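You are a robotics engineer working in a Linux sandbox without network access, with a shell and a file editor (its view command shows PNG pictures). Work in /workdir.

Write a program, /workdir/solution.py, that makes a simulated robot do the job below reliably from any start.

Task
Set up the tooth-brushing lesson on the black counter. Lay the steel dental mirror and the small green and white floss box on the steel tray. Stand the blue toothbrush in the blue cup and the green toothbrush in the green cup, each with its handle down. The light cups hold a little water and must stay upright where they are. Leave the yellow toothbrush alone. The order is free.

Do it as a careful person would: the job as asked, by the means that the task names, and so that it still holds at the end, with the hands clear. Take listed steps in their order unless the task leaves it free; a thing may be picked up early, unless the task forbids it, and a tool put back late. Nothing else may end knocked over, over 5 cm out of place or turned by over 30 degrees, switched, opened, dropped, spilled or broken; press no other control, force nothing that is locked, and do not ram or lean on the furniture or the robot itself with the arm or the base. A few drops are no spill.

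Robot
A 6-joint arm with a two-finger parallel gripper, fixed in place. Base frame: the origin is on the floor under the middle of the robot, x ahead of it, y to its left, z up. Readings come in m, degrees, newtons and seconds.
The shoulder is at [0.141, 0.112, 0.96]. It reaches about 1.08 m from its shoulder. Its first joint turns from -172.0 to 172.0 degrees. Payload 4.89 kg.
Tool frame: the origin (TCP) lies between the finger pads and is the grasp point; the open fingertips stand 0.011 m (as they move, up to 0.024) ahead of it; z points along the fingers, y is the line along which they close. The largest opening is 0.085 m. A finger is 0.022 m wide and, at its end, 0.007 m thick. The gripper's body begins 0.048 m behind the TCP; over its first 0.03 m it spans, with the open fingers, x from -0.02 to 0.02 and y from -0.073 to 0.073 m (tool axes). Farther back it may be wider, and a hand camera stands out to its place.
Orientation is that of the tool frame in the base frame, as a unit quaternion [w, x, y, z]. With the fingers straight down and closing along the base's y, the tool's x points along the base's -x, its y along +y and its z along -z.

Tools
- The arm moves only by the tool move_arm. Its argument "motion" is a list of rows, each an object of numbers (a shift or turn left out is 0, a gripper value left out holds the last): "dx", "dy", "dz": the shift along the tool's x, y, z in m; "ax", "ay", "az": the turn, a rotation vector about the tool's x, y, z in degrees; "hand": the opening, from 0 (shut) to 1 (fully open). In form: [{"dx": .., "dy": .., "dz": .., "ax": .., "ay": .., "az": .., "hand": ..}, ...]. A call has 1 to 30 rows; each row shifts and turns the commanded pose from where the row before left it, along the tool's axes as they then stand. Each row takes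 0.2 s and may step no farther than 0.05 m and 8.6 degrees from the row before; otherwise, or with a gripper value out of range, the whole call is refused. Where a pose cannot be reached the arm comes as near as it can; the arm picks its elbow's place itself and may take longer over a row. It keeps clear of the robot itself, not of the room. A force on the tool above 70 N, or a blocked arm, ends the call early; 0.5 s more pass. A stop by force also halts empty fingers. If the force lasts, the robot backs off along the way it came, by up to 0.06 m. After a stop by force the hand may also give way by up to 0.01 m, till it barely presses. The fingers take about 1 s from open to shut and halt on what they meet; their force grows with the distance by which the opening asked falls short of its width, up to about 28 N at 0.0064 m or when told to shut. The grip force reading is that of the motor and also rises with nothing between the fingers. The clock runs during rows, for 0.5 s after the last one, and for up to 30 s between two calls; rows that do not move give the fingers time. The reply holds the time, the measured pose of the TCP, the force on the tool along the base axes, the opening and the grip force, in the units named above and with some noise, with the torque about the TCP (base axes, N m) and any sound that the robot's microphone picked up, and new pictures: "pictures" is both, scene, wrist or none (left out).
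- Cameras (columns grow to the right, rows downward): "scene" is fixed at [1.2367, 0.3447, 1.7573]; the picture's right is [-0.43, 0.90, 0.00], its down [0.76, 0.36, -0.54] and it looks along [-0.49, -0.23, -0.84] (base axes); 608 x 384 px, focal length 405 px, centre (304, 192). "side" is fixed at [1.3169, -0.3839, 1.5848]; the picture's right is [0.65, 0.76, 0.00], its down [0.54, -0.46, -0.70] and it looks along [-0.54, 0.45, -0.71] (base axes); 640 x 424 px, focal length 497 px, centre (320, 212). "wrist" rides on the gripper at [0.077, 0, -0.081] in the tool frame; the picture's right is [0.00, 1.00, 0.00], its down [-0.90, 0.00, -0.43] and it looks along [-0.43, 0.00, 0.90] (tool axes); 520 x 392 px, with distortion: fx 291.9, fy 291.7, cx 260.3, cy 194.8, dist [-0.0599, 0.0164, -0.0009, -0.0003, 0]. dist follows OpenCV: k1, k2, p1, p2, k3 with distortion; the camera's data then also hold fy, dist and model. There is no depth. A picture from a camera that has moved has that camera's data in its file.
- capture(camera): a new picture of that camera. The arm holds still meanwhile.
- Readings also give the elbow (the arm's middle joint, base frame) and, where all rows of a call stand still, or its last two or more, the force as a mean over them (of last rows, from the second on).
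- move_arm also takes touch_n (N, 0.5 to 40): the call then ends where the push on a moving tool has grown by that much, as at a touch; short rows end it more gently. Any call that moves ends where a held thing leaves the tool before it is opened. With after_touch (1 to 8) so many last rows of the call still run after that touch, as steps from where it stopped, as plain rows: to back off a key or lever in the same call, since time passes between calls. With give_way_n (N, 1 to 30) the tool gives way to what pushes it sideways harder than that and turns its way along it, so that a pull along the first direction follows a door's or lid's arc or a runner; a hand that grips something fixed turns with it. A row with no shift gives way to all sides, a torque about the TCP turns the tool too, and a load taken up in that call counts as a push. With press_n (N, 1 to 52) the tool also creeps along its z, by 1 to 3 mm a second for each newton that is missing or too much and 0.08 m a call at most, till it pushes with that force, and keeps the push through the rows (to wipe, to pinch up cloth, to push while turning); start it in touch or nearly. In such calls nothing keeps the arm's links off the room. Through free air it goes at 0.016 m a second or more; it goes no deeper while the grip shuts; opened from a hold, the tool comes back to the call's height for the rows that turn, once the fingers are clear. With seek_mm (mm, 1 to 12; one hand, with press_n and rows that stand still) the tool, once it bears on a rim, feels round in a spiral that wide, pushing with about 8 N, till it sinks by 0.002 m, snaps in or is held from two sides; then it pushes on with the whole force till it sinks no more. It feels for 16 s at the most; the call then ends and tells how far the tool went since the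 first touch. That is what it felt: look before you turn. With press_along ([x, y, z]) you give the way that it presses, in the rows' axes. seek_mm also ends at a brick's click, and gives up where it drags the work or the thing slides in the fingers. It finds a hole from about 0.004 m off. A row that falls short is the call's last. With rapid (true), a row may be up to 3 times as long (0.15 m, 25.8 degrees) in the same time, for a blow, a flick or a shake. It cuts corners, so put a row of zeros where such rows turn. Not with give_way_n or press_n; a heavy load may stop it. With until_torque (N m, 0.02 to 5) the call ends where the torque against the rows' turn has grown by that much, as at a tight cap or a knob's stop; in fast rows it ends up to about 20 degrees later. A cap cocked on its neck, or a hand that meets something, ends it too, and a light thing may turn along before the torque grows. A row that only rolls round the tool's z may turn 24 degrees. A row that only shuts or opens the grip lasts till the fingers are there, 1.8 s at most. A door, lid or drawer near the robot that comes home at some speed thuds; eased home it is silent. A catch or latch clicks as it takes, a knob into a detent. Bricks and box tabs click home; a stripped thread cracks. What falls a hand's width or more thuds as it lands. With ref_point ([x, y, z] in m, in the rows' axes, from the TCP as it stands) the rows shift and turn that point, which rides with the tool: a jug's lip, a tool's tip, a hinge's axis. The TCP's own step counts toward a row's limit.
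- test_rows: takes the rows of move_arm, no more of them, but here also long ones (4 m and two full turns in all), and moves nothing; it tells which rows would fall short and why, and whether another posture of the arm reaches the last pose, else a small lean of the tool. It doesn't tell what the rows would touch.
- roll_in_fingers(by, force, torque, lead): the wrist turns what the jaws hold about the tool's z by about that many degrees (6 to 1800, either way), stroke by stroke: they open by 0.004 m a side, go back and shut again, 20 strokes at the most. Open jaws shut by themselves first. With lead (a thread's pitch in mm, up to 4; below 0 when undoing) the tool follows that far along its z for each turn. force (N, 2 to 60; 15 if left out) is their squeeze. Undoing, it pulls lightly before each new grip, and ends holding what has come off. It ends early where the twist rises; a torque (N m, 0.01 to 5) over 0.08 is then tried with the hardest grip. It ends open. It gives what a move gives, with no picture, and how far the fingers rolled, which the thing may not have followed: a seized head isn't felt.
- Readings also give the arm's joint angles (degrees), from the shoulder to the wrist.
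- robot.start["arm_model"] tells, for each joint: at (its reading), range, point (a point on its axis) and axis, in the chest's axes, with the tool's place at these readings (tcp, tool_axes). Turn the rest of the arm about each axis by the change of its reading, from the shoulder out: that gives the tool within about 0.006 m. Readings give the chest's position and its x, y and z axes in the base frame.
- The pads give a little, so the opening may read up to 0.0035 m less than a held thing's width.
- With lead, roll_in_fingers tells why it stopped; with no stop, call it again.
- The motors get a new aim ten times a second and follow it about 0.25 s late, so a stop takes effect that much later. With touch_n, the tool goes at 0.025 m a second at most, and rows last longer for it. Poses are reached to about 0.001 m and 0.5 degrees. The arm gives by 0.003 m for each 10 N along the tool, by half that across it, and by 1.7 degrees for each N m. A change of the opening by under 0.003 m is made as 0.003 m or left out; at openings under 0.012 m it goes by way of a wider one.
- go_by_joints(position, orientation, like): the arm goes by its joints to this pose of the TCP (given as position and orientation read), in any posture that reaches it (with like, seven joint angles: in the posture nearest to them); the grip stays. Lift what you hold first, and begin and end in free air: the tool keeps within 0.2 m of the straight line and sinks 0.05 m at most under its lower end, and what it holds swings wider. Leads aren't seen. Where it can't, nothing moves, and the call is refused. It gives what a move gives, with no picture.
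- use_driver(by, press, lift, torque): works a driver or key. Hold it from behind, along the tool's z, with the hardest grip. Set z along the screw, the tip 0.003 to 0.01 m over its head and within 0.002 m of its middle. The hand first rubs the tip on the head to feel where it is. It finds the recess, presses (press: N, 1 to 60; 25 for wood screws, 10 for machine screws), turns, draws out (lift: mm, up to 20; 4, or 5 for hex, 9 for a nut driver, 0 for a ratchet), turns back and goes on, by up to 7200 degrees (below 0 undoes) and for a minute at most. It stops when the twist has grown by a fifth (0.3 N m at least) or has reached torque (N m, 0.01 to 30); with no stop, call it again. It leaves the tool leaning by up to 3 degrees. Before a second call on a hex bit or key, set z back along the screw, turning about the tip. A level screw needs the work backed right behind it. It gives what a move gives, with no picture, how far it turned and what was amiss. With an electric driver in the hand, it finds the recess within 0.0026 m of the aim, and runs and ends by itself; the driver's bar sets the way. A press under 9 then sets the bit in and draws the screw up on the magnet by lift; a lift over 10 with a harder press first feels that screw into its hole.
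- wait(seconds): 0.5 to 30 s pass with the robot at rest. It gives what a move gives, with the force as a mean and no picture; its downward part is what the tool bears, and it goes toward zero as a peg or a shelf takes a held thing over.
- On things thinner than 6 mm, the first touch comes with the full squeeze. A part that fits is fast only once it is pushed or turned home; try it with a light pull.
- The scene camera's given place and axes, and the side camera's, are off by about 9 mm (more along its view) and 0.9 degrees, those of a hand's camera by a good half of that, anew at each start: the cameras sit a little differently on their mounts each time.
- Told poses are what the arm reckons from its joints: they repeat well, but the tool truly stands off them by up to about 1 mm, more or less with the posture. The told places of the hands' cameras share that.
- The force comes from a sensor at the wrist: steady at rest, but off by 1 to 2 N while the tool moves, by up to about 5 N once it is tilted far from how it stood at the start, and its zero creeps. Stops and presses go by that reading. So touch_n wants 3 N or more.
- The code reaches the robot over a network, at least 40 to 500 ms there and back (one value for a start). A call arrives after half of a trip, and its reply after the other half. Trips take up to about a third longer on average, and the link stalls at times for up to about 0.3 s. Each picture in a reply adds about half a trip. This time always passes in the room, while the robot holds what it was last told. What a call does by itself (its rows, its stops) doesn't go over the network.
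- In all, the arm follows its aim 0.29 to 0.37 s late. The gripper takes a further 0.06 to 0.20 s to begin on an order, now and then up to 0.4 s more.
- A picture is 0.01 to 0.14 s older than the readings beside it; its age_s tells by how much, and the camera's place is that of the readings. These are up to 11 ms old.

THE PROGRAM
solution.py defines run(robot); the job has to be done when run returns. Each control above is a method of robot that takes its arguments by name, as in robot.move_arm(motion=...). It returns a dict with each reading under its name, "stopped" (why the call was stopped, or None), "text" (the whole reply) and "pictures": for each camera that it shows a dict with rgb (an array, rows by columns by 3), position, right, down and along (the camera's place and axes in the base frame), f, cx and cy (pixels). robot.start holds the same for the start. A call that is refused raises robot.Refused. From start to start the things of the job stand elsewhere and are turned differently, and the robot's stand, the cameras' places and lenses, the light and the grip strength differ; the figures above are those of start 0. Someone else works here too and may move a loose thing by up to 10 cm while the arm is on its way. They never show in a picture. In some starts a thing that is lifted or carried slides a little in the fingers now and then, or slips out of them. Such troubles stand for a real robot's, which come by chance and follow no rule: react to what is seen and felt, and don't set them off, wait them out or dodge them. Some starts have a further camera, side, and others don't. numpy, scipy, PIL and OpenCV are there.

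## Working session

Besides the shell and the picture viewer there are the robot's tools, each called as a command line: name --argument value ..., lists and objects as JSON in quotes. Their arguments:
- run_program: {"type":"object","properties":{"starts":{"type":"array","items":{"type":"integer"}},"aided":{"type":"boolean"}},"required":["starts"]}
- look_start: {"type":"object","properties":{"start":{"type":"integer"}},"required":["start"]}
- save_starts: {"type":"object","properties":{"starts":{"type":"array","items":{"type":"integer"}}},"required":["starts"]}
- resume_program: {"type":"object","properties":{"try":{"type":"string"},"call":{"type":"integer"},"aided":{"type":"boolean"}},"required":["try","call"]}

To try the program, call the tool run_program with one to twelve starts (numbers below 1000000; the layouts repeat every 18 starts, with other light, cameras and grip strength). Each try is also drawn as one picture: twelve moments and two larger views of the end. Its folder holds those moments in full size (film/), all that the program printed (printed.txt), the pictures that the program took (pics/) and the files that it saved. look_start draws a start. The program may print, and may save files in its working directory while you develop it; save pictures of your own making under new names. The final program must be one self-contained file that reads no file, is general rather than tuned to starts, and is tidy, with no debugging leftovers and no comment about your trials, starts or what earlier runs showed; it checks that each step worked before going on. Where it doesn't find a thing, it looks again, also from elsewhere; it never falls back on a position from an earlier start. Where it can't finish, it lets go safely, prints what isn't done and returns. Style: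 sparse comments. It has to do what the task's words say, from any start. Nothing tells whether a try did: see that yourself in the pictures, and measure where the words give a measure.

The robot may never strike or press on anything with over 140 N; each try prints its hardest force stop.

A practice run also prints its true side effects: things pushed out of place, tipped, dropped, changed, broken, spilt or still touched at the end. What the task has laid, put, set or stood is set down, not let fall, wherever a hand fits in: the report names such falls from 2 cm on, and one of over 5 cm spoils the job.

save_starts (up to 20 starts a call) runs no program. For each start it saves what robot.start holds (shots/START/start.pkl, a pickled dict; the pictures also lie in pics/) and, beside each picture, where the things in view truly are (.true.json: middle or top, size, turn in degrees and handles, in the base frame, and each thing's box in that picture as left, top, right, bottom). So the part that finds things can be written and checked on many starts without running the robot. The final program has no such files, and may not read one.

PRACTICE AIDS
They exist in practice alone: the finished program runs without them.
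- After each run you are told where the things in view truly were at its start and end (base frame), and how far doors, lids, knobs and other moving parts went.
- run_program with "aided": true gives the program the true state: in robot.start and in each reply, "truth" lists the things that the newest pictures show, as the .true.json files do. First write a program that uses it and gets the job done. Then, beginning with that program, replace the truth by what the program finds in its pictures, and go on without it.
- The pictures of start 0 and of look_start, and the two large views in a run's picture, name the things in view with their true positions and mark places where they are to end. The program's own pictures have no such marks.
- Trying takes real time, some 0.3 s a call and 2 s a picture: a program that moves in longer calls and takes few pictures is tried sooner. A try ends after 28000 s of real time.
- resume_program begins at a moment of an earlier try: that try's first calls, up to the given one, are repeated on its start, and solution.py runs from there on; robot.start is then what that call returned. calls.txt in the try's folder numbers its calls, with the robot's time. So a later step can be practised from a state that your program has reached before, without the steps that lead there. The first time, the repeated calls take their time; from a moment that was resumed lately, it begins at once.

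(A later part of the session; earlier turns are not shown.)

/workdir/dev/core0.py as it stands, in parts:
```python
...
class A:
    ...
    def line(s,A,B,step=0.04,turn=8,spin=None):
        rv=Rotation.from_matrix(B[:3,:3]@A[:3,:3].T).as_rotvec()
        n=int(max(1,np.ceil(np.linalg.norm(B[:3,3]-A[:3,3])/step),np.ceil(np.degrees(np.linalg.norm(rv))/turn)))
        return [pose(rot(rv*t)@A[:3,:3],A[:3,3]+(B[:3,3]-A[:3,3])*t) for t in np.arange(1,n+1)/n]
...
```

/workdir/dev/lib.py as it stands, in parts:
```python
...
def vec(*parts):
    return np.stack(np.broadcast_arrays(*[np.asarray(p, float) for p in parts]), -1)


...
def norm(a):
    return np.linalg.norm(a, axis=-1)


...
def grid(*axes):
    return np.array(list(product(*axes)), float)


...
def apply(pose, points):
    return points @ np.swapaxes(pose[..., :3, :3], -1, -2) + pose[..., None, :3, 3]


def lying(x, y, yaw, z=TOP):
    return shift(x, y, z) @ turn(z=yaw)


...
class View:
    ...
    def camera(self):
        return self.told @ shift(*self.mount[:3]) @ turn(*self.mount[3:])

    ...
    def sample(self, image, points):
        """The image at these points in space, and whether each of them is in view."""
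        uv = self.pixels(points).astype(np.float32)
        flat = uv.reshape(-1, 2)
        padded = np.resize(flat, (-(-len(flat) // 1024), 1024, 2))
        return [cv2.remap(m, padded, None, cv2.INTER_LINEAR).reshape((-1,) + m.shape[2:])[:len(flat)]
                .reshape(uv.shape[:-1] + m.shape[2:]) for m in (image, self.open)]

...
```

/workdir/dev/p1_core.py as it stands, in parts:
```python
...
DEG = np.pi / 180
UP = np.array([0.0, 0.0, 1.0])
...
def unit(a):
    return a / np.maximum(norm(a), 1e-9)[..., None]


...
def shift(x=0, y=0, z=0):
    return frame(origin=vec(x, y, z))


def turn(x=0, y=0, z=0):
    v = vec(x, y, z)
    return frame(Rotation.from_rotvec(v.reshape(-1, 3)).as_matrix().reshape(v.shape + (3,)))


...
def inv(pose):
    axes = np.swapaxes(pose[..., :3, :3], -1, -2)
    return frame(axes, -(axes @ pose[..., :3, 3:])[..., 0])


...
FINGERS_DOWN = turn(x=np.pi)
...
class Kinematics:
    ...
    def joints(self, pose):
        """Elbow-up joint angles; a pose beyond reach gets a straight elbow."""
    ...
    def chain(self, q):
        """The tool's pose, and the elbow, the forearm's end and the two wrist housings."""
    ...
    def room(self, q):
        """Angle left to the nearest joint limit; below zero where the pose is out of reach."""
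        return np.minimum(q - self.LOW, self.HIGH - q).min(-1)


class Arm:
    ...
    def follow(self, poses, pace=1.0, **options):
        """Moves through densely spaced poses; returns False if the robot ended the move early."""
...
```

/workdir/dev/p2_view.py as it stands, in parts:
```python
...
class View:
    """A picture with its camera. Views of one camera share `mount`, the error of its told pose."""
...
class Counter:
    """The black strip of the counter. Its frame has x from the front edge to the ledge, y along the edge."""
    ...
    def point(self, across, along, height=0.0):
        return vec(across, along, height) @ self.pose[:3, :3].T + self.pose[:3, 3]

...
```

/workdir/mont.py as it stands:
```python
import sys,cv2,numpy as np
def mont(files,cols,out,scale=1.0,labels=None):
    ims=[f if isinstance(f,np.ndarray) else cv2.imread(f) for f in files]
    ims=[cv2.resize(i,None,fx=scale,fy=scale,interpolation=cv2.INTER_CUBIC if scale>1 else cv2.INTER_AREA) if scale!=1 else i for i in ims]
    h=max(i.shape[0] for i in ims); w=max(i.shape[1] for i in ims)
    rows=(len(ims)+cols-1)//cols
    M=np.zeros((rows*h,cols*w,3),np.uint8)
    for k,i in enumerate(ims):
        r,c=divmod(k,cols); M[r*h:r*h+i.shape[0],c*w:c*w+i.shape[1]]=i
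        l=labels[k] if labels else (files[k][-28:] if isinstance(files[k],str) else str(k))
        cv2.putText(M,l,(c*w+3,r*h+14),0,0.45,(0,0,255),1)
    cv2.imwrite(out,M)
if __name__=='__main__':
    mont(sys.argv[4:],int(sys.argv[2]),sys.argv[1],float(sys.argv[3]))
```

```bash
cd /workdir; cat dev/p1_core.py dev/p2_view.py > solution.py; cat >> solution.py <<'E'

import pickle
def run(robot):
    arm=Arm(robot); kin=arm.kin; pics=robot.start['pictures']
    c=Counter([View(pics['scene'],np.zeros(6)),View(pics['wrist'],np.zeros(6),arm.pose,arm.opening)])
    shots=[]
    def look(target,dist,yaw):
        out=unit((target-kin.base)*(1,1,0)); ax=np.cross(out,UP)
        for tilt in np.arange(0,50,3)*DEG:
            T=shift(*target)@turn(*(ax*tilt))@turn(z=yaw)@FINGERS_DOWN@shift(z=-dist)
            q=kin.joints(T)
            if kin.room(q)>8*DEG: break
        q0=kin.joints(arm.aim); t=np.linspace(0,1,40)[1:,None]
        ok=arm.follow(kin.chain(q0+(q-q0)*t)[0])
        r=robot.capture(camera='wrist')
        print(round(tilt/DEG),ok,np.round(q/DEG),np.round((inv(T)@arm.pose)[:3,3]*1e3,1))
        shots.append(dict(pic=r['pictures']['wrist'],tool=arm.pose,opening=arm.opening,truth=r.get('truth')))
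    for a in (0.5,0.2,-0.1,-0.4): look(c.point(0.25,a),0.40,c.angle+np.pi/2)
    for a in (-0.5,-0.2,0.1,0.4): look(c.point(0.25,a),0.40,c.angle-np.pi/2)
    pickle.dump(dict(start=robot.start,shots=shots),open('shots.pkl','wb'))
E
```

```text
(no output)
```

run_program --starts '[0,2,4]' --aided true

```text
start 0: the program ran to its end; ended at 28 s after 16 calls; force stops 0; side effects: none; picture: runs/004_start0/film.png
truly, at the start (base frame, m): dental mirror middle [0.695, 0.067, 0.784], turned -100.0 degrees; steel instrument tray middle [0.93, 0.158, 0.789], turned 0.0 degrees; floss box middle [0.67, -0.068, 0.789], turned -92.0 degrees; toothbrush middle [0.911, 0.482, 0.787], turned -43.0 degrees; rinse cup middle [0.988, 0.193, 0.82], turned -175.0 degrees; toothbrush middle [0.744, -0.326, 0.787], turned 32.0 degrees; rinse cup middle [0.932, -0.02, 0.82], turned 37.0 degrees
truly, at the end (base frame, m): dental mirror middle [0.695, 0.067, 0.784], turned -100.0 degrees; steel instrument tray middle [0.93, 0.158, 0.789], turned 0.0 degrees; floss box middle [0.67, -0.068, 0.789], turned -92.0 degrees; toothbrush middle [0.911, 0.482, 0.787], turned -43.0 degrees; rinse cup middle [0.988, 0.193, 0.82], turned -175.0 degrees; toothbrush middle [0.744, -0.326, 0.787], turned 32.0 degrees; rinse cup middle [0.932, -0.02, 0.82], turned 37.0 degrees; scanner plug middle [1.084, 0.35, 0.847], turned -90.0 degrees; socket switch middle [1.096, 0.39, 0.85], turned to -0.0 degrees (shut 0.0, open 14.0); socket switch middle [1.096, 0.31, 0.85], turned to -0.0 degrees (shut 0.0, open 14.0); toothbrush middle [0.8, 0.593, 0.787], turned -90.0 degrees
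truly, parts that move: socket switch turns from 0 (shut) to 14 (open) degrees: -0 at the start, -0 to -0 on the way, -0 at the end; laptop lid turns from 0 (shut) to 125 (open) degrees: 108.1 at the start, 108.1 to 108.1 on the way, 108.1 at the end; socket switch turns from 0 (shut) to 14 (open) degrees: -0 at the start, -0 to -0 on the way, -0 at the end; socket switch turns from 0 (shut) to 14 (open) degrees: -0 at the start, -0 to -0 on the way, -0 at the end
18 True [ 21.  41.  37.  96.  87. 112.] [0.2 0.3 0. ]
9 True [ 3. 39. 36. 83. 88. 93.] [-0.3 -0.4  0.2]
6 True [-17.  43.  26.  75.  89.  73.] [-0.5 -0.3  0.4]
12 True [-36.  47.  22.  81.  88.  55.] [-0.2  0.  -0.4]
18 True [ -41.   41.   37.   96.   87. -131.] [-0.5 -0.4 -1. ]
9 True [ -24.   39.   36.   83.   88. -114.] [ 0.5 -0.2 -0.2]
6 True [ -3.  43.  26.  75.  89. -93.] [-1.   0.2  0.3]
12 True [ 16.  47.  22.  81.  88. -74.] [0.  0.2 0.4]

start 2: the program ran to its end; ended at 33 s after 16 calls; force stops 0; side effects: none; picture: runs/004_start2/film.png
truly, at the start (base frame, m): dental mirror middle [0.6, -0.356, 0.784], turned -45.0 degrees; steel instrument tray middle [0.716, -0.528, 0.789], turned -45.0 degrees; floss box middle [0.484, -0.399, 0.789], turned 116.0 degrees; toothbrush middle [0.899, -0.084, 0.787], turned 37.0 degrees; rinse cup middle [1.08, -0.319, 0.82], turned 92.0 degrees; toothbrush middle [0.571, -0.721, 0.787], turned -67.0 degrees; rinse cup middle [0.327, -0.731, 0.82], turned -11.0 degrees
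truly, at the end (base frame, m): dental mirror middle [0.6, -0.356, 0.784], turned -45.0 degrees; steel instrument tray middle [0.716, -0.528, 0.789], turned -45.0 degrees; floss box middle [0.484, -0.399, 0.789], turned 116.0 degrees; toothbrush middle [0.899, -0.084, 0.787], turned 37.0 degrees; rinse cup middle [1.08, -0.319, 0.82], turned 92.0 degrees; toothbrush middle [0.571, -0.721, 0.787], turned -67.0 degrees; rinse cup middle [0.327, -0.731, 0.82], turned -11.0 degrees; scanner plug middle [0.979, -0.483, 0.847], turned -135.0 degrees; socket switch middle [1.015, -0.464, 0.85], turned to -0.0 degrees (shut 0.0, open 14.0); socket switch middle [0.959, -0.52, 0.85], turned to -0.0 degrees (shut 0.0, open 14.0); toothbrush middle [0.932, -0.129, 0.787], turned -135.0 degrees
truly, parts that move: socket switch turns from 0 (shut) to 14 (open) degrees: -0 at the start, -0 to -0 on the way, -0 at the end; laptop lid turns from 0 (shut) to 125 (open) degrees: 108.1 at the start, 108.1 to 108.1 on the way, 108.1 at the end; socket switch turns from 0 (shut) to 14 (open) degrees: -0 at the start, -0 to -0 on the way, -0 at the end; socket switch turns from 0 (shut) to 14 (open) degrees: -0 at the start, -0 to -0 on the way, -0 at the end
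12 True [-26.  42.  32.  85.  88. 111.] [ 0.1 -0.   0.3]
3 True [-45.  42.  28.  72.  89.  91.] [-0.4  0.  -0.6]
3 True [-67.  41.  29.  73.  89.  69.] [-0.3  0.  -0.1]
12 True [-86.  40.  35.  87.  88.  50.] [ 0.   0.  -0.3]
15 True [ -91.   45.   28.   88.   87. -134.] [-0.3  0.   0.1]
6 True [ -74.   38.   35.   79.   89. -118.] [-0.4 -0.   0.5]
3 True [-52.  38.  34.  75.  89. -96.] [ 0.1  0.3 -0.4]
9 True [-32.  39.  35.  83.  88. -75.] [-0.  -0.2 -0.2]

start 4: the program ran to its end; ended at 30 s after 16 calls; force stops 0; side effects: none; picture: runs/004_start4/film.png
truly, at the start (base frame, m): dental mirror middle [0.625, 0.155, 0.784], turned 175.0 degrees; steel instrument tray middle [0.873, -0.063, 0.789], turned 79.0 degrees; floss box middle [0.591, -0.236, 0.789], turned 165.0 degrees; toothbrush middle [0.838, 0.275, 0.787], turned 8.0 degrees; rinse cup middle [0.577, 0.057, 0.82], turned -73.0 degrees; toothbrush middle [0.788, -0.445, 0.787], turned -82.0 degrees; rinse cup middle [0.896, -0.312, 0.82], turned 134.0 degrees
truly, at the end (base frame, m): dental mirror middle [0.625, 0.155, 0.784], turned 175.0 degrees; steel instrument tray middle [0.873, -0.063, 0.789], turned 79.0 degrees; floss box middle [0.591, -0.236, 0.789], turned 165.0 degrees; toothbrush middle [0.838, 0.275, 0.787], turned 8.0 degrees; rinse cup middle [0.577, 0.057, 0.82], turned -73.0 degrees; toothbrush middle [0.788, -0.445, 0.787], turned -82.0 degrees; rinse cup middle [0.896, -0.312, 0.82], turned 134.0 degrees; toothbrush middle [0.697, 0.367, 0.787], turned -89.0 degrees; scanner plug middle [0.984, 0.4, 0.847], turned -90.0 degrees; socket switch middle [0.996, 0.36, 0.85], turned to -0.0 degrees (shut 0.0, open 14.0); socket switch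 middle [0.996, 0.44, 0.85], turned to -0.0 degrees (shut 0.0, open 14.0)
truly, parts that move: socket switch turns from 0 (shut) to 14 (open) degrees: -0 at the start, -0 to -0 on the way, -0 at the end; socket switch turns from 0 (shut) to 14 (open) degrees: -0 at the start, -0 to -0 on the way, -0 at the end; socket switch turns from 0 (shut) to 14 (open) degrees: -0 at the start, -0 to -0 on the way, -0 at the end; laptop lid turns from 0 (shut) to 125 (open) degrees: 108.1 at the start, 108.1 to 108.1 on the way, 108.1 at the end
9 True [ 25.  42.  29.  80.  88. 115.] [ 0.3 -1.3  0.9]
0 True [ 5. 36. 36. 72. 90. 95.] [0.  0.1 0. ]
0 True [-19.  32.  43.  75.  90.  71.] [-0.2  0.5  0.5]
6 True [-40.  38.  35.  79.  89.  50.] [0.4 0.5 0.3]
9 True [ -45.   42.   29.   80.   88. -135.] [-0.1 -0.5 -0.6]
0 True [ -26.   36.   36.   72.   90. -116.] [-0.9  0.7  0.3]
0 True [ -3.  32.  43.  75.  90. -93.] [-0.3  1.4 -0.5]
6 True [ 19.  38.  35.  79.  89. -71.] [ 0.3  0.2 -0.5]
```

```bash
cd /workdir; ls runs; python3 mont.py v/a.png 4 0.9 runs/004_start4/pics/0{0[1-9],[1-9]?}_wrist.png
```

```text
003_start1
004_start0
004_start2
004_start4
```

View /workdir/v/a.png

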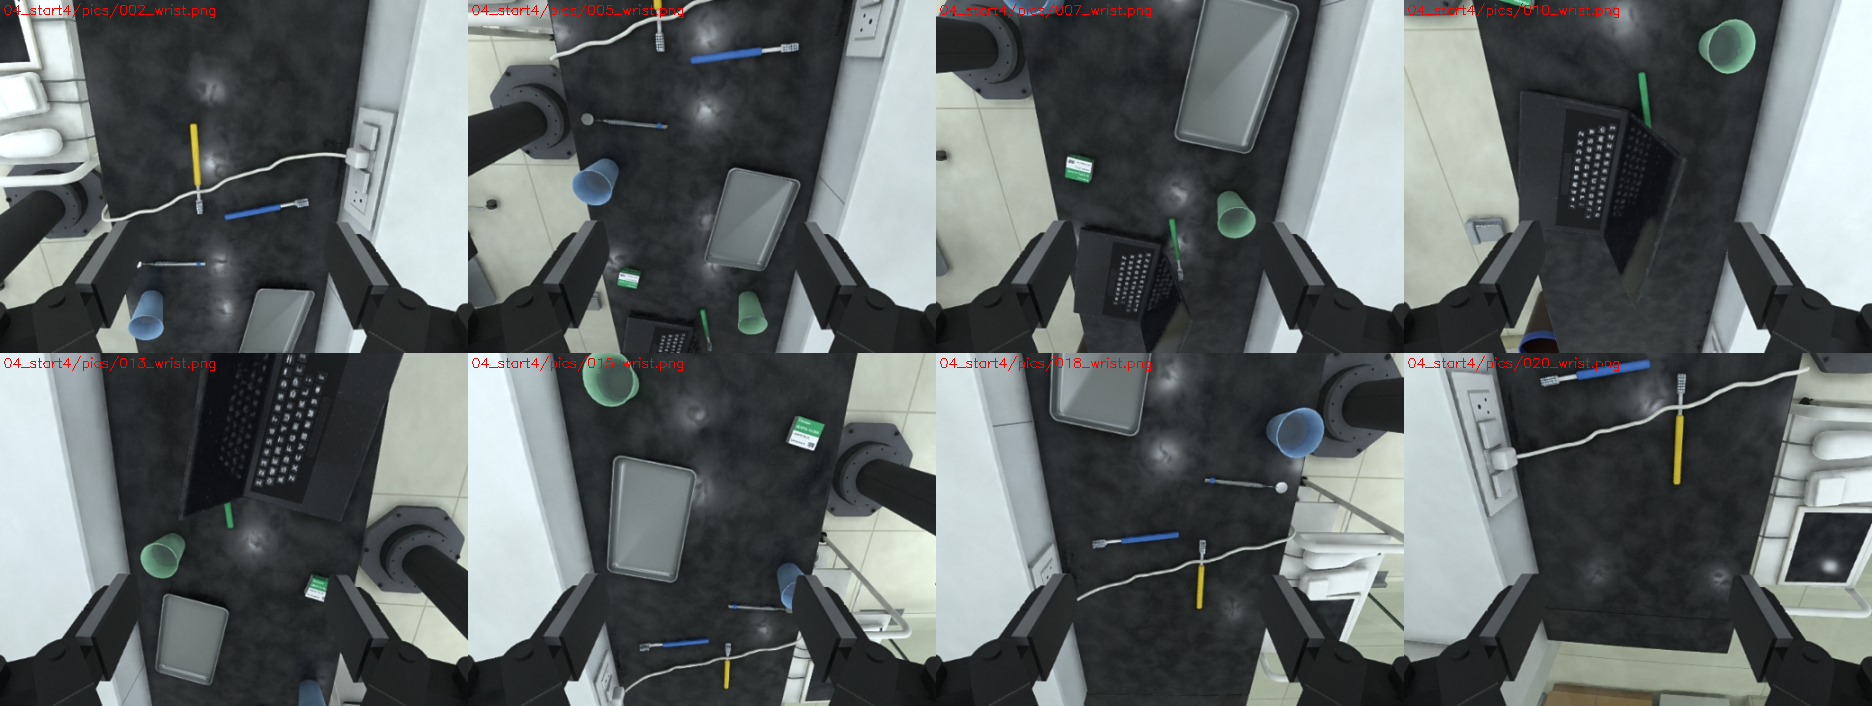

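```bash
cd /workdir; sed -i '/print(round(tilt/d' solution.py
```

```text
(no output)
```

run_program --starts '[5,6,8,9,11,12,15,16]' --aided true

```text
start 5: the program ran to its end; ended at 25 s after 16 calls; force stops 0; side effects: none; picture: runs/005_start5/film.png
truly, at the start (base frame, m): dental mirror middle [0.641, 0.155, 0.784], turned 166.0 degrees; steel instrument tray middle [0.886, 0.045, 0.789], turned 29.0 degrees; floss box middle [0.628, -0.103, 0.789], turned -178.0 degrees; toothbrush middle [0.674, 0.464, 0.787], turned 89.0 degrees; rinse cup middle [0.614, 0.43, 0.82], turned 93.0 degrees; toothbrush middle [0.645, -0.246, 0.787], turned 130.0 degrees; rinse cup middle [0.98, -0.242, 0.82], turned -53.0 degrees
truly, at the end (base frame, m): dental mirror middle [0.641, 0.155, 0.784], turned 166.0 degrees; steel instrument tray middle [0.886, 0.045, 0.789], turned 29.0 degrees; floss box middle [0.628, -0.103, 0.789], turned -178.0 degrees; toothbrush middle [0.674, 0.464, 0.787], turned 89.0 degrees; rinse cup middle [0.614, 0.43, 0.82], turned 93.0 degrees; toothbrush middle [0.645, -0.246, 0.787], turned 130.0 degrees; rinse cup middle [0.98, -0.242, 0.82], turned -53.0 degrees; toothbrush middle [0.713, 0.52, 0.787], turned -90.0 degrees; scanner plug middle [1.034, 0.4, 0.847], turned -90.0 degrees; socket switch middle [1.046, 0.36, 0.85], turned to -0.0 degrees (shut 0.0, open 14.0); socket switch middle [1.046, 0.44, 0.85], turned to -0.0 degrees (shut 0.0, open 14.0)
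truly, parts that move: socket switch turns from 0 (shut) to 14 (open) degrees: -0 at the start, -0 to -0 on the way, -0 at the end; laptop lid turns from 0 (shut) to 125 (open) degrees: 108.1 at the start, 108.1 to 108.1 on the way, 108.1 at the end; socket switch turns from 0 (shut) to 14 (open) degrees: -0 at the start, -0 to -0 on the way, -0 at the end; socket switch turns from 0 (shut) to 14 (open) degrees: -0 at the start, -0 to -0 on the way, -0 at the end

start 6: the program ran to its end; ended at 30 s after 16 calls; force stops 0; side effects: none; picture: runs/005_start6/film.png
truly, at the start (base frame, m): dental mirror middle [0.595, 0.178, 0.784], turned -172.0 degrees; steel instrument tray middle [0.83, 0.175, 0.789], turned 0.0 degrees; floss box middle [0.574, 0.043, 0.789], turned 175.0 degrees; toothbrush middle [0.729, 0.421, 0.787], turned -16.0 degrees; rinse cup middle [0.768, 0.336, 0.82], turned -90.0 degrees; toothbrush middle [0.595, -0.254, 0.787], turned 119.0 degrees; rinse cup middle [0.79, -0.159, 0.82], turned -113.0 degrees
truly, at the end (base frame, m): dental mirror middle [0.595, 0.178, 0.784], turned -172.0 degrees; steel instrument tray middle [0.83, 0.175, 0.789], turned 0.0 degrees; floss box middle [0.574, 0.043, 0.789], turned 175.0 degrees; toothbrush middle [0.729, 0.421, 0.787], turned -16.0 degrees; rinse cup middle [0.768, 0.336, 0.82], turned -90.0 degrees; toothbrush middle [0.595, -0.254, 0.787], turned 119.0 degrees; rinse cup middle [0.79, -0.159, 0.82], turned -113.0 degrees; scanner plug middle [0.984, 0.35, 0.847], turned -90.0 degrees; socket switch middle [0.996, 0.39, 0.85], turned to -0.0 degrees (shut 0.0, open 14.0); socket switch middle [0.996, 0.31, 0.85], turned to -0.0 degrees (shut 0.0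, open 14.0)
truly, parts that move: socket switch turns from 0 (shut) to 14 (open) degrees: -0 at the start, -0 to -0 on the way, -0 at the end; socket switch turns from 0 (shut) to 14 (open) degrees: -0 at the start, -0 to -0 on the way, -0 at the end; socket switch turns from 0 (shut) to 14 (open) degrees: -0 at the start, -0 to -0 on the way, -0 at the end; laptop lid turns from 0 (shut) to 125 (open) degrees: 108.1 at the start, 108.1 to 108.1 on the way, 108.1 at the end

start 8: the program ran to its end; ended at 27 s after 16 calls; force stops 0; side effects: none; picture: runs/005_start8/film.png
truly, at the start (base frame, m): dental mirror middle [0.791, 0.017, 0.784], turned 0.0 degrees; steel instrument tray middle [0.993, -0.144, 0.789], turned -89.0 degrees; floss box middle [0.733, -0.039, 0.789], turned -114.0 degrees; toothbrush middle [0.681, 0.254, 0.787], turned -19.0 degrees; rinse cup middle [0.973, 0.157, 0.82], turned 40.0 degrees; toothbrush middle [0.733, -0.376, 0.787], turned 32.0 degrees; rinse cup middle [0.976, -0.413, 0.82], turned -152.0 degrees
truly, at the end (base frame, m): dental mirror middle [0.791, 0.017, 0.784], turned 0.0 degrees; steel instrument tray middle [0.993, -0.144, 0.789], turned -89.0 degrees; floss box middle [0.733, -0.039, 0.789], turned -114.0 degrees; toothbrush middle [0.681, 0.254, 0.787], turned -19.0 degrees; rinse cup middle [0.973, 0.157, 0.82], turned 40.0 degrees; toothbrush middle [0.733, -0.376, 0.787], turned 32.0 degrees; rinse cup middle [0.976, -0.413, 0.82], turned -152.0 degrees; toothbrush middle [0.797, 0.272, 0.787], turned -90.0 degrees; scanner plug middle [1.084, 0.3, 0.847], turned -90.0 degrees; socket switch middle [1.096, 0.34, 0.85], turned to -0.0 degrees (shut 0.0, open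 14.0); socket switch middle [1.096, 0.26, 0.85], turned to -0.0 degrees (shut 0.0, open 14.0)
truly, parts that move: socket switch turns from 0 (shut) to 14 (open) degrees: -0 at the start, -0 to -0 on the way, -0 at the end; socket switch turns from 0 (shut) to 14 (open) degrees: -0 at the start, -0 to -0 on the way, -0 at the end; socket switch turns from 0 (shut) to 14 (open) degrees: -0 at the start, -0 to -0 on the way, -0 at the end; laptop lid turns from 0 (shut) to 125 (open) degrees: 108.1 at the start, 108.1 to 108.1 on the way, 108.1 at the end

start 9: the program ran to its end; ended at 26 s after 16 calls; force stops 0; side effects: none; picture: runs/005_start9/film.png
truly, at the start (base frame, m): dental mirror middle [0.712, 0.195, 0.784], turned -48.0 degrees; steel instrument tray middle [0.93, 0.208, 0.789], turned 0.0 degrees; floss box middle [0.698, 0.013, 0.789], turned 173.0 degrees; toothbrush middle [0.707, 0.393, 0.787], turned -95.0 degrees; rinse cup middle [0.915, 0.41, 0.82], turned -171.0 degrees; toothbrush middle [0.715, -0.171, 0.787], turned -49.0 degrees; rinse cup middle [0.87, -0.21, 0.82], turned -136.0 degrees
truly, at the end (base frame, m): dental mirror middle [0.712, 0.195, 0.784], turned -48.0 degrees; steel instrument tray middle [0.93, 0.208, 0.789], turned 0.0 degrees; floss box middle [0.698, 0.013, 0.789], turned 173.0 degrees; toothbrush middle [0.707, 0.393, 0.787], turned -95.0 degrees; rinse cup middle [0.915, 0.41, 0.82], turned -171.0 degrees; toothbrush middle [0.715, -0.171, 0.787], turned -49.0 degrees; rinse cup middle [0.87, -0.21, 0.82], turned -136.0 degrees; scanner plug middle [1.084, 0.4, 0.847], turned -90.0 degrees; socket switch middle [1.096, 0.36, 0.85], turned to -0.0 degrees (shut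 0.0, open 14.0); socket switch middle [1.096, 0.44, 0.85], turned to -0.0 degrees (shut 0.0, open 14.0)
truly, parts that move: socket switch turns from 0 (shut) to 14 (open) degrees: -0 at the start, -0 to -0 on the way, -0 at the end; laptop lid turns from 0 (shut) to 125 (open) degrees: 108.1 at the start, 108.1 to 108.1 on the way, 108.1 at the end; socket switch turns from 0 (shut) to 14 (open) degrees: -0 at the start, -0 to -0 on the way, -0 at the end; socket switch turns from 0 (shut) to 14 (open) degrees: -0 at the start, -0 to -0 on the way, -0 at the end

start 11: the program ran to its end; ended at 29 s after 16 calls; force stops 0; side effects: none; picture: runs/005_start11/film.png
truly, at the start (base frame, m): dental mirror middle [0.648, 0.14, 0.784], turned -169.0 degrees; steel instrument tray middle [0.842, -0.093, 0.789], turned 139.0 degrees; floss box middle [0.636, 0.005, 0.789], turned -50.0 degrees; toothbrush middle [0.852, 0.388, 0.787], turned -132.0 degrees; rinse cup middle [0.96, 0.111, 0.82], turned -36.0 degrees; toothbrush middle [0.766, -0.333, 0.787], turned 134.0 degrees; rinse cup middle [1.01, -0.327, 0.82], turned 79.0 degrees
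truly, at the end (base frame, m): dental mirror middle [0.648, 0.14, 0.784], turned -169.0 degrees; steel instrument tray middle [0.842, -0.093, 0.789], turned 139.0 degrees; floss box middle [0.636, 0.005, 0.789], turned -50.0 degrees; toothbrush middle [0.852, 0.388, 0.787], turned -132.0 degrees; rinse cup middle [0.96, 0.111, 0.82], turned -36.0 degrees; toothbrush middle [0.766, -0.333, 0.787], turned 134.0 degrees; rinse cup middle [1.01, -0.327, 0.82], turned 79.0 degrees; toothbrush middle [0.75, 0.408, 0.787], turned -90.0 degrees; scanner plug middle [1.034, 0.35, 0.847], turned -90.0 degrees; socket switch middle [1.046, 0.39, 0.85], turned to -0.0 degrees (shut 0.0, open 14.0); socket switch middle [1.046, 0.31, 0.85], turned to -0.0 degrees (shut 0.0, open 14.0)
truly, parts that move: socket switch turns from 0 (shut) to 14 (open) degrees: -0 at the start, -0 to -0 on the way, -0 at the end; laptop lid turns from 0 (shut) to 125 (open) degrees: 108.1 at the start, 108.1 to 108.1 on the way, 108.1 at the end; socket switch turns from 0 (shut) to 14 (open) degrees: -0 at the start, -0 to -0 on the way, -0 at the end; socket switch turns from 0 (shut) to 14 (open) degrees: -0 at the start, -0 to -0 on the way, -0 at the end

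start 12: the program ran to its end; ended at 30 s after 16 calls; force stops 0; side effects: none; picture: runs/005_start12/film.png
truly, at the start (base frame, m): dental mirror middle [0.683, -0.294, 0.784], turned -12.0 degrees; steel instrument tray middle [0.777, -0.143, 0.789], turned -172.0 degrees; floss box middle [0.62, 0.046, 0.789], turned 171.0 degrees; toothbrush middle [0.841, 0.016, 0.787], turned -175.0 degrees; rinse cup middle [0.815, 0.282, 0.82], turned 86.0 degrees; toothbrush middle [0.908, -0.437, 0.787], turned -167.0 degrees; rinse cup middle [0.924, -0.303, 0.82], turned 121.0 degrees; toothbrush middle [0.759, 0.31, 0.791], turned -84.0 degrees
truly, at the end (base frame, m): dental mirror middle [0.683, -0.294, 0.784], turned -12.0 degrees; steel instrument tray middle [0.777, -0.143, 0.789], turned -172.0 degrees; floss box middle [0.62, 0.046, 0.789], turned 171.0 degrees; toothbrush middle [0.841, 0.016, 0.787], turned -175.0 degrees; rinse cup middle [0.815, 0.282, 0.82], turned 86.0 degrees; toothbrush middle [0.908, -0.437, 0.787], turned -167.0 degrees; rinse cup middle [0.924, -0.303, 0.82], turned 121.0 degrees; toothbrush middle [0.759, 0.31, 0.791], turned -84.0 degrees; socket switch middle [1.046, 0.34, 0.85], turned to -0.0 degrees (shut 0.0, open 14.0); scanner plug middle [1.034, 0.3, 0.847], turned -90.0 degrees
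truly, parts that move: socket switch turns from 0 (shut) to 14 (open) degrees: -0 at the start, -0 to -0 on the way, -0 at the end; socket switch turns from 0 (shut) to 14 (open) degrees: -0 at the start, -0 to -0 on the way, -0 at the end; laptop lid turns from 0 (shut) to 125 (open) degrees: 108.1 at the start, 108.1 to 108.1 on the way, 108.1 at the end; socket switch turns from 0 (shut) to 14 (open) degrees: -0 at the start, -0 to -0 on the way, -0 at the end

start 15: the program ran to its end; ended at 25 s after 16 calls; force stops 0; side effects: none; picture: runs/005_start15/film.png
truly, at the start (base frame, m): dental mirror middle [0.644, 0.027, 0.784], turned -177.0 degrees; steel instrument tray middle [0.909, -0.115, 0.789], turned 172.0 degrees; floss box middle [0.667, -0.17, 0.789], turned 78.0 degrees; toothbrush middle [0.657, 0.076, 0.787], turned 177.0 degrees; rinse cup middle [0.867, 0.366, 0.82], turned -165.0 degrees; toothbrush middle [0.648, -0.318, 0.787], turned 13.0 degrees; rinse cup middle [0.936, -0.286, 0.82], turned 24.0 degrees
truly, at the end (base frame, m): dental mirror middle [0.644, 0.027, 0.784], turned -177.0 degrees; steel instrument tray middle [0.909, -0.115, 0.789], turned 172.0 degrees; floss box middle [0.667, -0.17, 0.789], turned 78.0 degrees; toothbrush middle [0.657, 0.076, 0.787], turned 177.0 degrees; rinse cup middle [0.867, 0.366, 0.82], turned -165.0 degrees; toothbrush middle [0.648, -0.318, 0.787], turned 13.0 degrees; rinse cup middle [0.936, -0.286, 0.82], turned 24.0 degrees; toothbrush middle [0.75, 0.361, 0.787], turned -90.0 degrees; scanner plug middle [1.034, 0.3, 0.847], turned -90.0 degrees; socket switch middle [1.046, 0.34, 0.85], turned to -0.0 degrees (shut 0.0, open 14.0); socket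 switch middle [1.046, 0.26, 0.85], turned to -0.0 degrees (shut 0.0, open 14.0)
truly, parts that move: socket switch turns from 0 (shut) to 14 (open) degrees: -0 at the start, -0 to -0 on the way, -0 at the end; socket switch turns from 0 (shut) to 14 (open) degrees: -0 at the start, -0 to -0 on the way, -0 at the end; laptop lid turns from 0 (shut) to 125 (open) degrees: 108.1 at the start, 108.1 to 108.1 on the way, 108.1 at the end; socket switch turns from 0 (shut) to 14 (open) degrees: -0 at the start, -0 to -0 on the way, -0 at the end

start 16: the program ran to its end; ended at 27 s after 16 calls; force stops 0; side effects: none; picture: runs/005_start16/film.png
truly, at the start (base frame, m): dental mirror middle [0.613, 0.112, 0.784], turned -86.0 degrees; steel instrument tray middle [0.869, -0.086, 0.789], turned -125.0 degrees; floss box middle [0.683, 0.008, 0.789], turned 62.0 degrees; toothbrush middle [0.694, 0.181, 0.787], turned 83.0 degrees; rinse cup middle [0.888, 0.152, 0.82], turned 67.0 degrees; toothbrush middle [0.835, -0.318, 0.787], turned 42.0 degrees; rinse cup middle [0.645, -0.158, 0.82], turned 45.0 degrees
truly, at the end (base frame, m): dental mirror middle [0.613, 0.112, 0.784], turned -86.0 degrees; steel instrument tray middle [0.869, -0.086, 0.789], turned -125.0 degrees; floss box middle [0.683, 0.008, 0.789], turned 62.0 degrees; toothbrush middle [0.694, 0.181, 0.787], turned 83.0 degrees; rinse cup middle [0.888, 0.152, 0.82], turned 67.0 degrees; toothbrush middle [0.835, -0.318, 0.787], turned 42.0 degrees; rinse cup middle [0.645, -0.158, 0.82], turned 45.0 degrees; toothbrush middle [0.7, 0.425, 0.787], turned -90.0 degrees; scanner plug middle [0.984, 0.35, 0.847], turned -90.0 degrees; socket switch middle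 [0.996, 0.39, 0.85], turned to -0.0 degrees (shut 0.0, open 14.0); socket switch middle [0.996, 0.31, 0.85], turned to -0.0 degrees (shut 0.0, open 14.0)
truly, parts that move: socket switch turns from 0 (shut) to 14 (open) degrees: -0 at the start, -0 to -0 on the way, -0 at the end; socket switch turns from 0 (shut) to 14 (open) degrees: -0 at the start, -0 to -0 on the way, -0 at the end; socket switch turns from 0 (shut) to 14 (open) degrees: -0 at the start, -0 to -0 on the way, -0 at the end; laptop lid turns from 0 (shut) to 125 (open) degrees: 108.1 at the start, 108.1 to 108.1 on the way, 108.1 at the end
```

```bash
cd /workdir; cat > dev/data.py <<'E'
import pickle,glob,json,re,numpy as np
def truth_of(n):
    n%=18; seen={}
    for f in glob.glob(f'shots/{n}/pics/*.true.json'):
        for t in json.load(open(f))['things']: seen[(t['name'],tuple(t['centre']))]=t
    L=list(seen.values()); out={}
    along=lambda t:(t['centre'][0]*.707+t['centre'][1]*.707) if n==2 else t['centre'][1]
    for name,keys in (('toothbrush',['green brush','blue brush','yellow brush']),('rinse cup',['green cup','blue cup']),('dental mirror',['mirror']),('floss box',['floss box']),('steel instrument tray',['tray'])):
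        for k,t in zip(keys,sorted([t for t in L if t['name']==name],key=along)): out[k]=np.array([t['centre'][0],t['centre'][1],np.radians(t['yaw'])])
    return out
def surveys():
    for f in sorted(glob.glob('runs/00[45]_start*/shots.pkl'),key=lambda f:int(re.search(r'start(\d+)',f)[1])):
        n=int(re.search(r'start(\d+)',f)[1]); yield n,pickle.load(open(f,'rb')),truth_of(n)
E
cat > dev/t_crops.py <<'E'
import sys; sys.path[:0]=['dev','.']
from lib import *; from data import *; from mont import mont
out=[];lab=[]
for n,d,tr in surveys():
    if n not in (4,9,11): continue
    V=[View(s['pic'],np.zeros(6),s['tool'],s['opening']) for s in d['shots']]
    for k,z in (('green brush',.006),('mirror',.004),('floss box',.018),('tray',.018),('blue cup',.08)):
        P=lying(*tr[k]); v=min(V,key=lambda v:norm(v.camera[:2,3]-P[:2,3])+(1-v.sample(v.rgb,apply(P,grid((-.1,.1),(-.05,.05),(0,))))[1].min()))
        g=vec(*np.meshgrid(np.arange(-.14,.14,.0007),np.arange(.09,-.09,-.0007)),z)
        im=v.sample(v.rgb,g@P[:3,:3].T+P[:3,3])[0][...,::-1].astype('u1').copy()
        for x in np.arange(-.14,.14,.01): c=int(round((x+.14)/.0007)); cv2.line(im,(c,im.shape[0]-(6 if round(x*100)%5 else 16)),(c,im.shape[0]),(0,255,255) if abs(x)>1e-4 else (0,0,255))
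        for y in np.arange(-.09,.09,.01): c=int(round((.09-y)/.0007)); cv2.line(im,(0,c),((6 if round(y*100)%5 else 16),c),(0,255,255) if abs(y)>1e-4 else (0,0,255))
        out.append(im);lab.append(f'{n} {k}')
mont(out,5,'v/a.png',labels=lab)
E
python3 dev/t_crops.py
```

```text
(no output)
```

View /workdir/v/a.png

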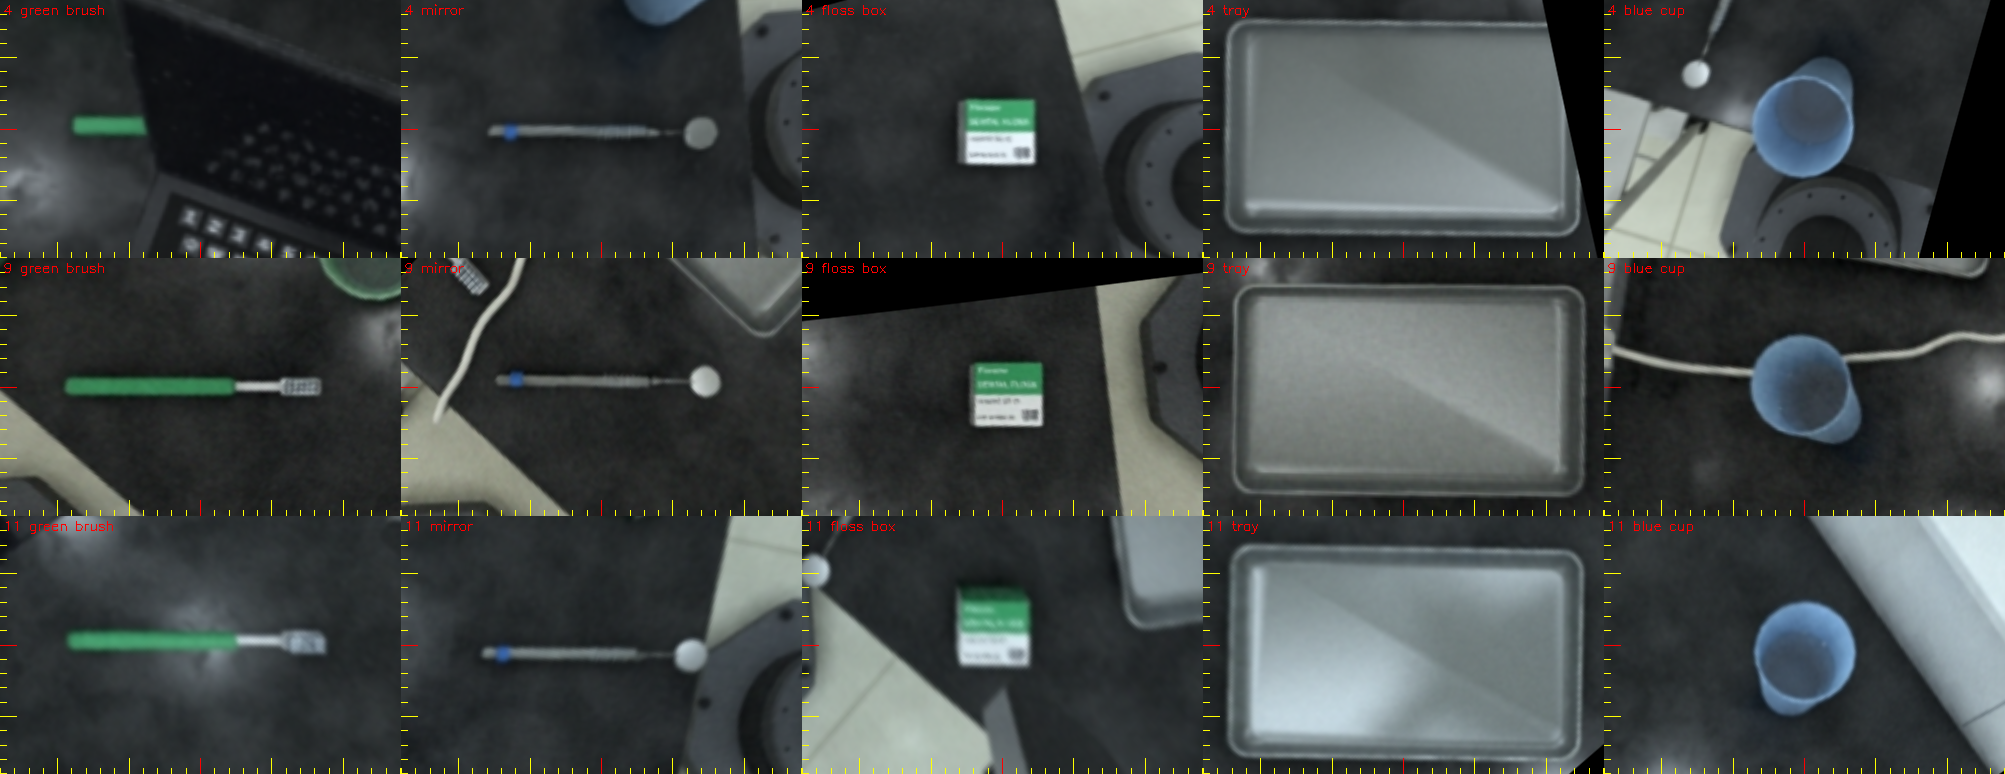

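```bash
cd /workdir; cat > dev/t_lap.py <<'E'
import sys; sys.path[:0]=['dev','.']
from lib import *; from data import *; from mont import mont
out=[]
for n,d,tr in surveys():
    if n==4:
        V=[View(s['pic'],np.zeros(6),s['tool'],s['opening']) for s in d['shots']]
        P=lying(0.633,-0.542,(-102+90)*DEG)
        for v in (V[3],V[4]):
            g=vec(*np.meshgrid(np.arange(-.14,.2,.0005),np.arange(.17,-.17,-.0005)),0.016)
            im=(255*(v.sample(v.rgb,g@P[:3,:3].T+P[:3,3])[0][...,::-1]/255)**.6).astype('u1').copy()
            for x in np.arange(-.14,.2,.01): c=int(round((x+.14)/.0005)); cv2.line(im,(c,im.shape[0]-(6 if round(x*100)%5 else 16)),(c,im.shape[0]),(0,255,255) if abs(x)>1e-4 else (0,0,255))
            for y in np.arange(-.17,.17,.01): c=int(round((.17-y)/.0005)); cv2.line(im,(0,c),((6 if round(y*100)%5 else 16),c),(0,255,255) if abs(y)>1e-4 else (0,0,255))
            out.append(im)
        for s in d['shots']:
            for t in s['truth']:
                if 'lap' in t['name']: print(t)
mont(out,2,'v/a.png')
E
python3 dev/t_lap.py; grep -h -o '{"name": "lap[^}]*}' shots/*/pics/*.true.json | cut -c1-200 | sort | uniq | head
```

```text
{'name': 'laptop lid', 'centre': [0.752, -0.568, 0.884], 'handles': [[0.781, -0.574, 0.973]], 'moves': 'turns', 'axis': [0.21, 0.98, 0.0], 'pivot': [0.723, -0.561, 0.798], 'now': 108.1, 'shut_open': [0.0, 125.0]}
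{'name': 'laptop', 'centre': [0.633, -0.542, 0.788], 'size': [0.29, 0.189, 0.016], 'yaw': -102.0, 'tilt': 0, 'foot_top_z': [0.78, 0.796], 'handles': [[0.603, -0.684, 0.789], [0.663, -0.4, 0.789]]}
{'name': 'laptop lid', 'centre': [0.752, -0.568, 0.884], 'handles': [[0.781, -0.574, 0.973]], 'moves': 'turns', 'axis': [0.21, 0.98, 0.0], 'pivot': [0.723, -0.561, 0.798], 'now': 108.1, 'shut_open': [0.0, 125.0]}
{'name': 'laptop', 'centre': [0.633, -0.542, 0.788], 'size': [0.29, 0.189, 0.016], 'yaw': -102.0, 'tilt': 0, 'foot_top_z': [0.78, 0.796], 'handles': [[0.603, -0.684, 0.789], [0.663, -0.4, 0.789]]}
{"name": "laptop", "centre": [0.633, -0.542, 0.788], "size": [0.29, 0.189, 0.016], "yaw": -102.0, "tilt": 0, "foot_top_z": [0.78, 0.796], "handles": [[0.603, -0.684, 0.789], [0.664, -0.4, 0.789]], "bo
```

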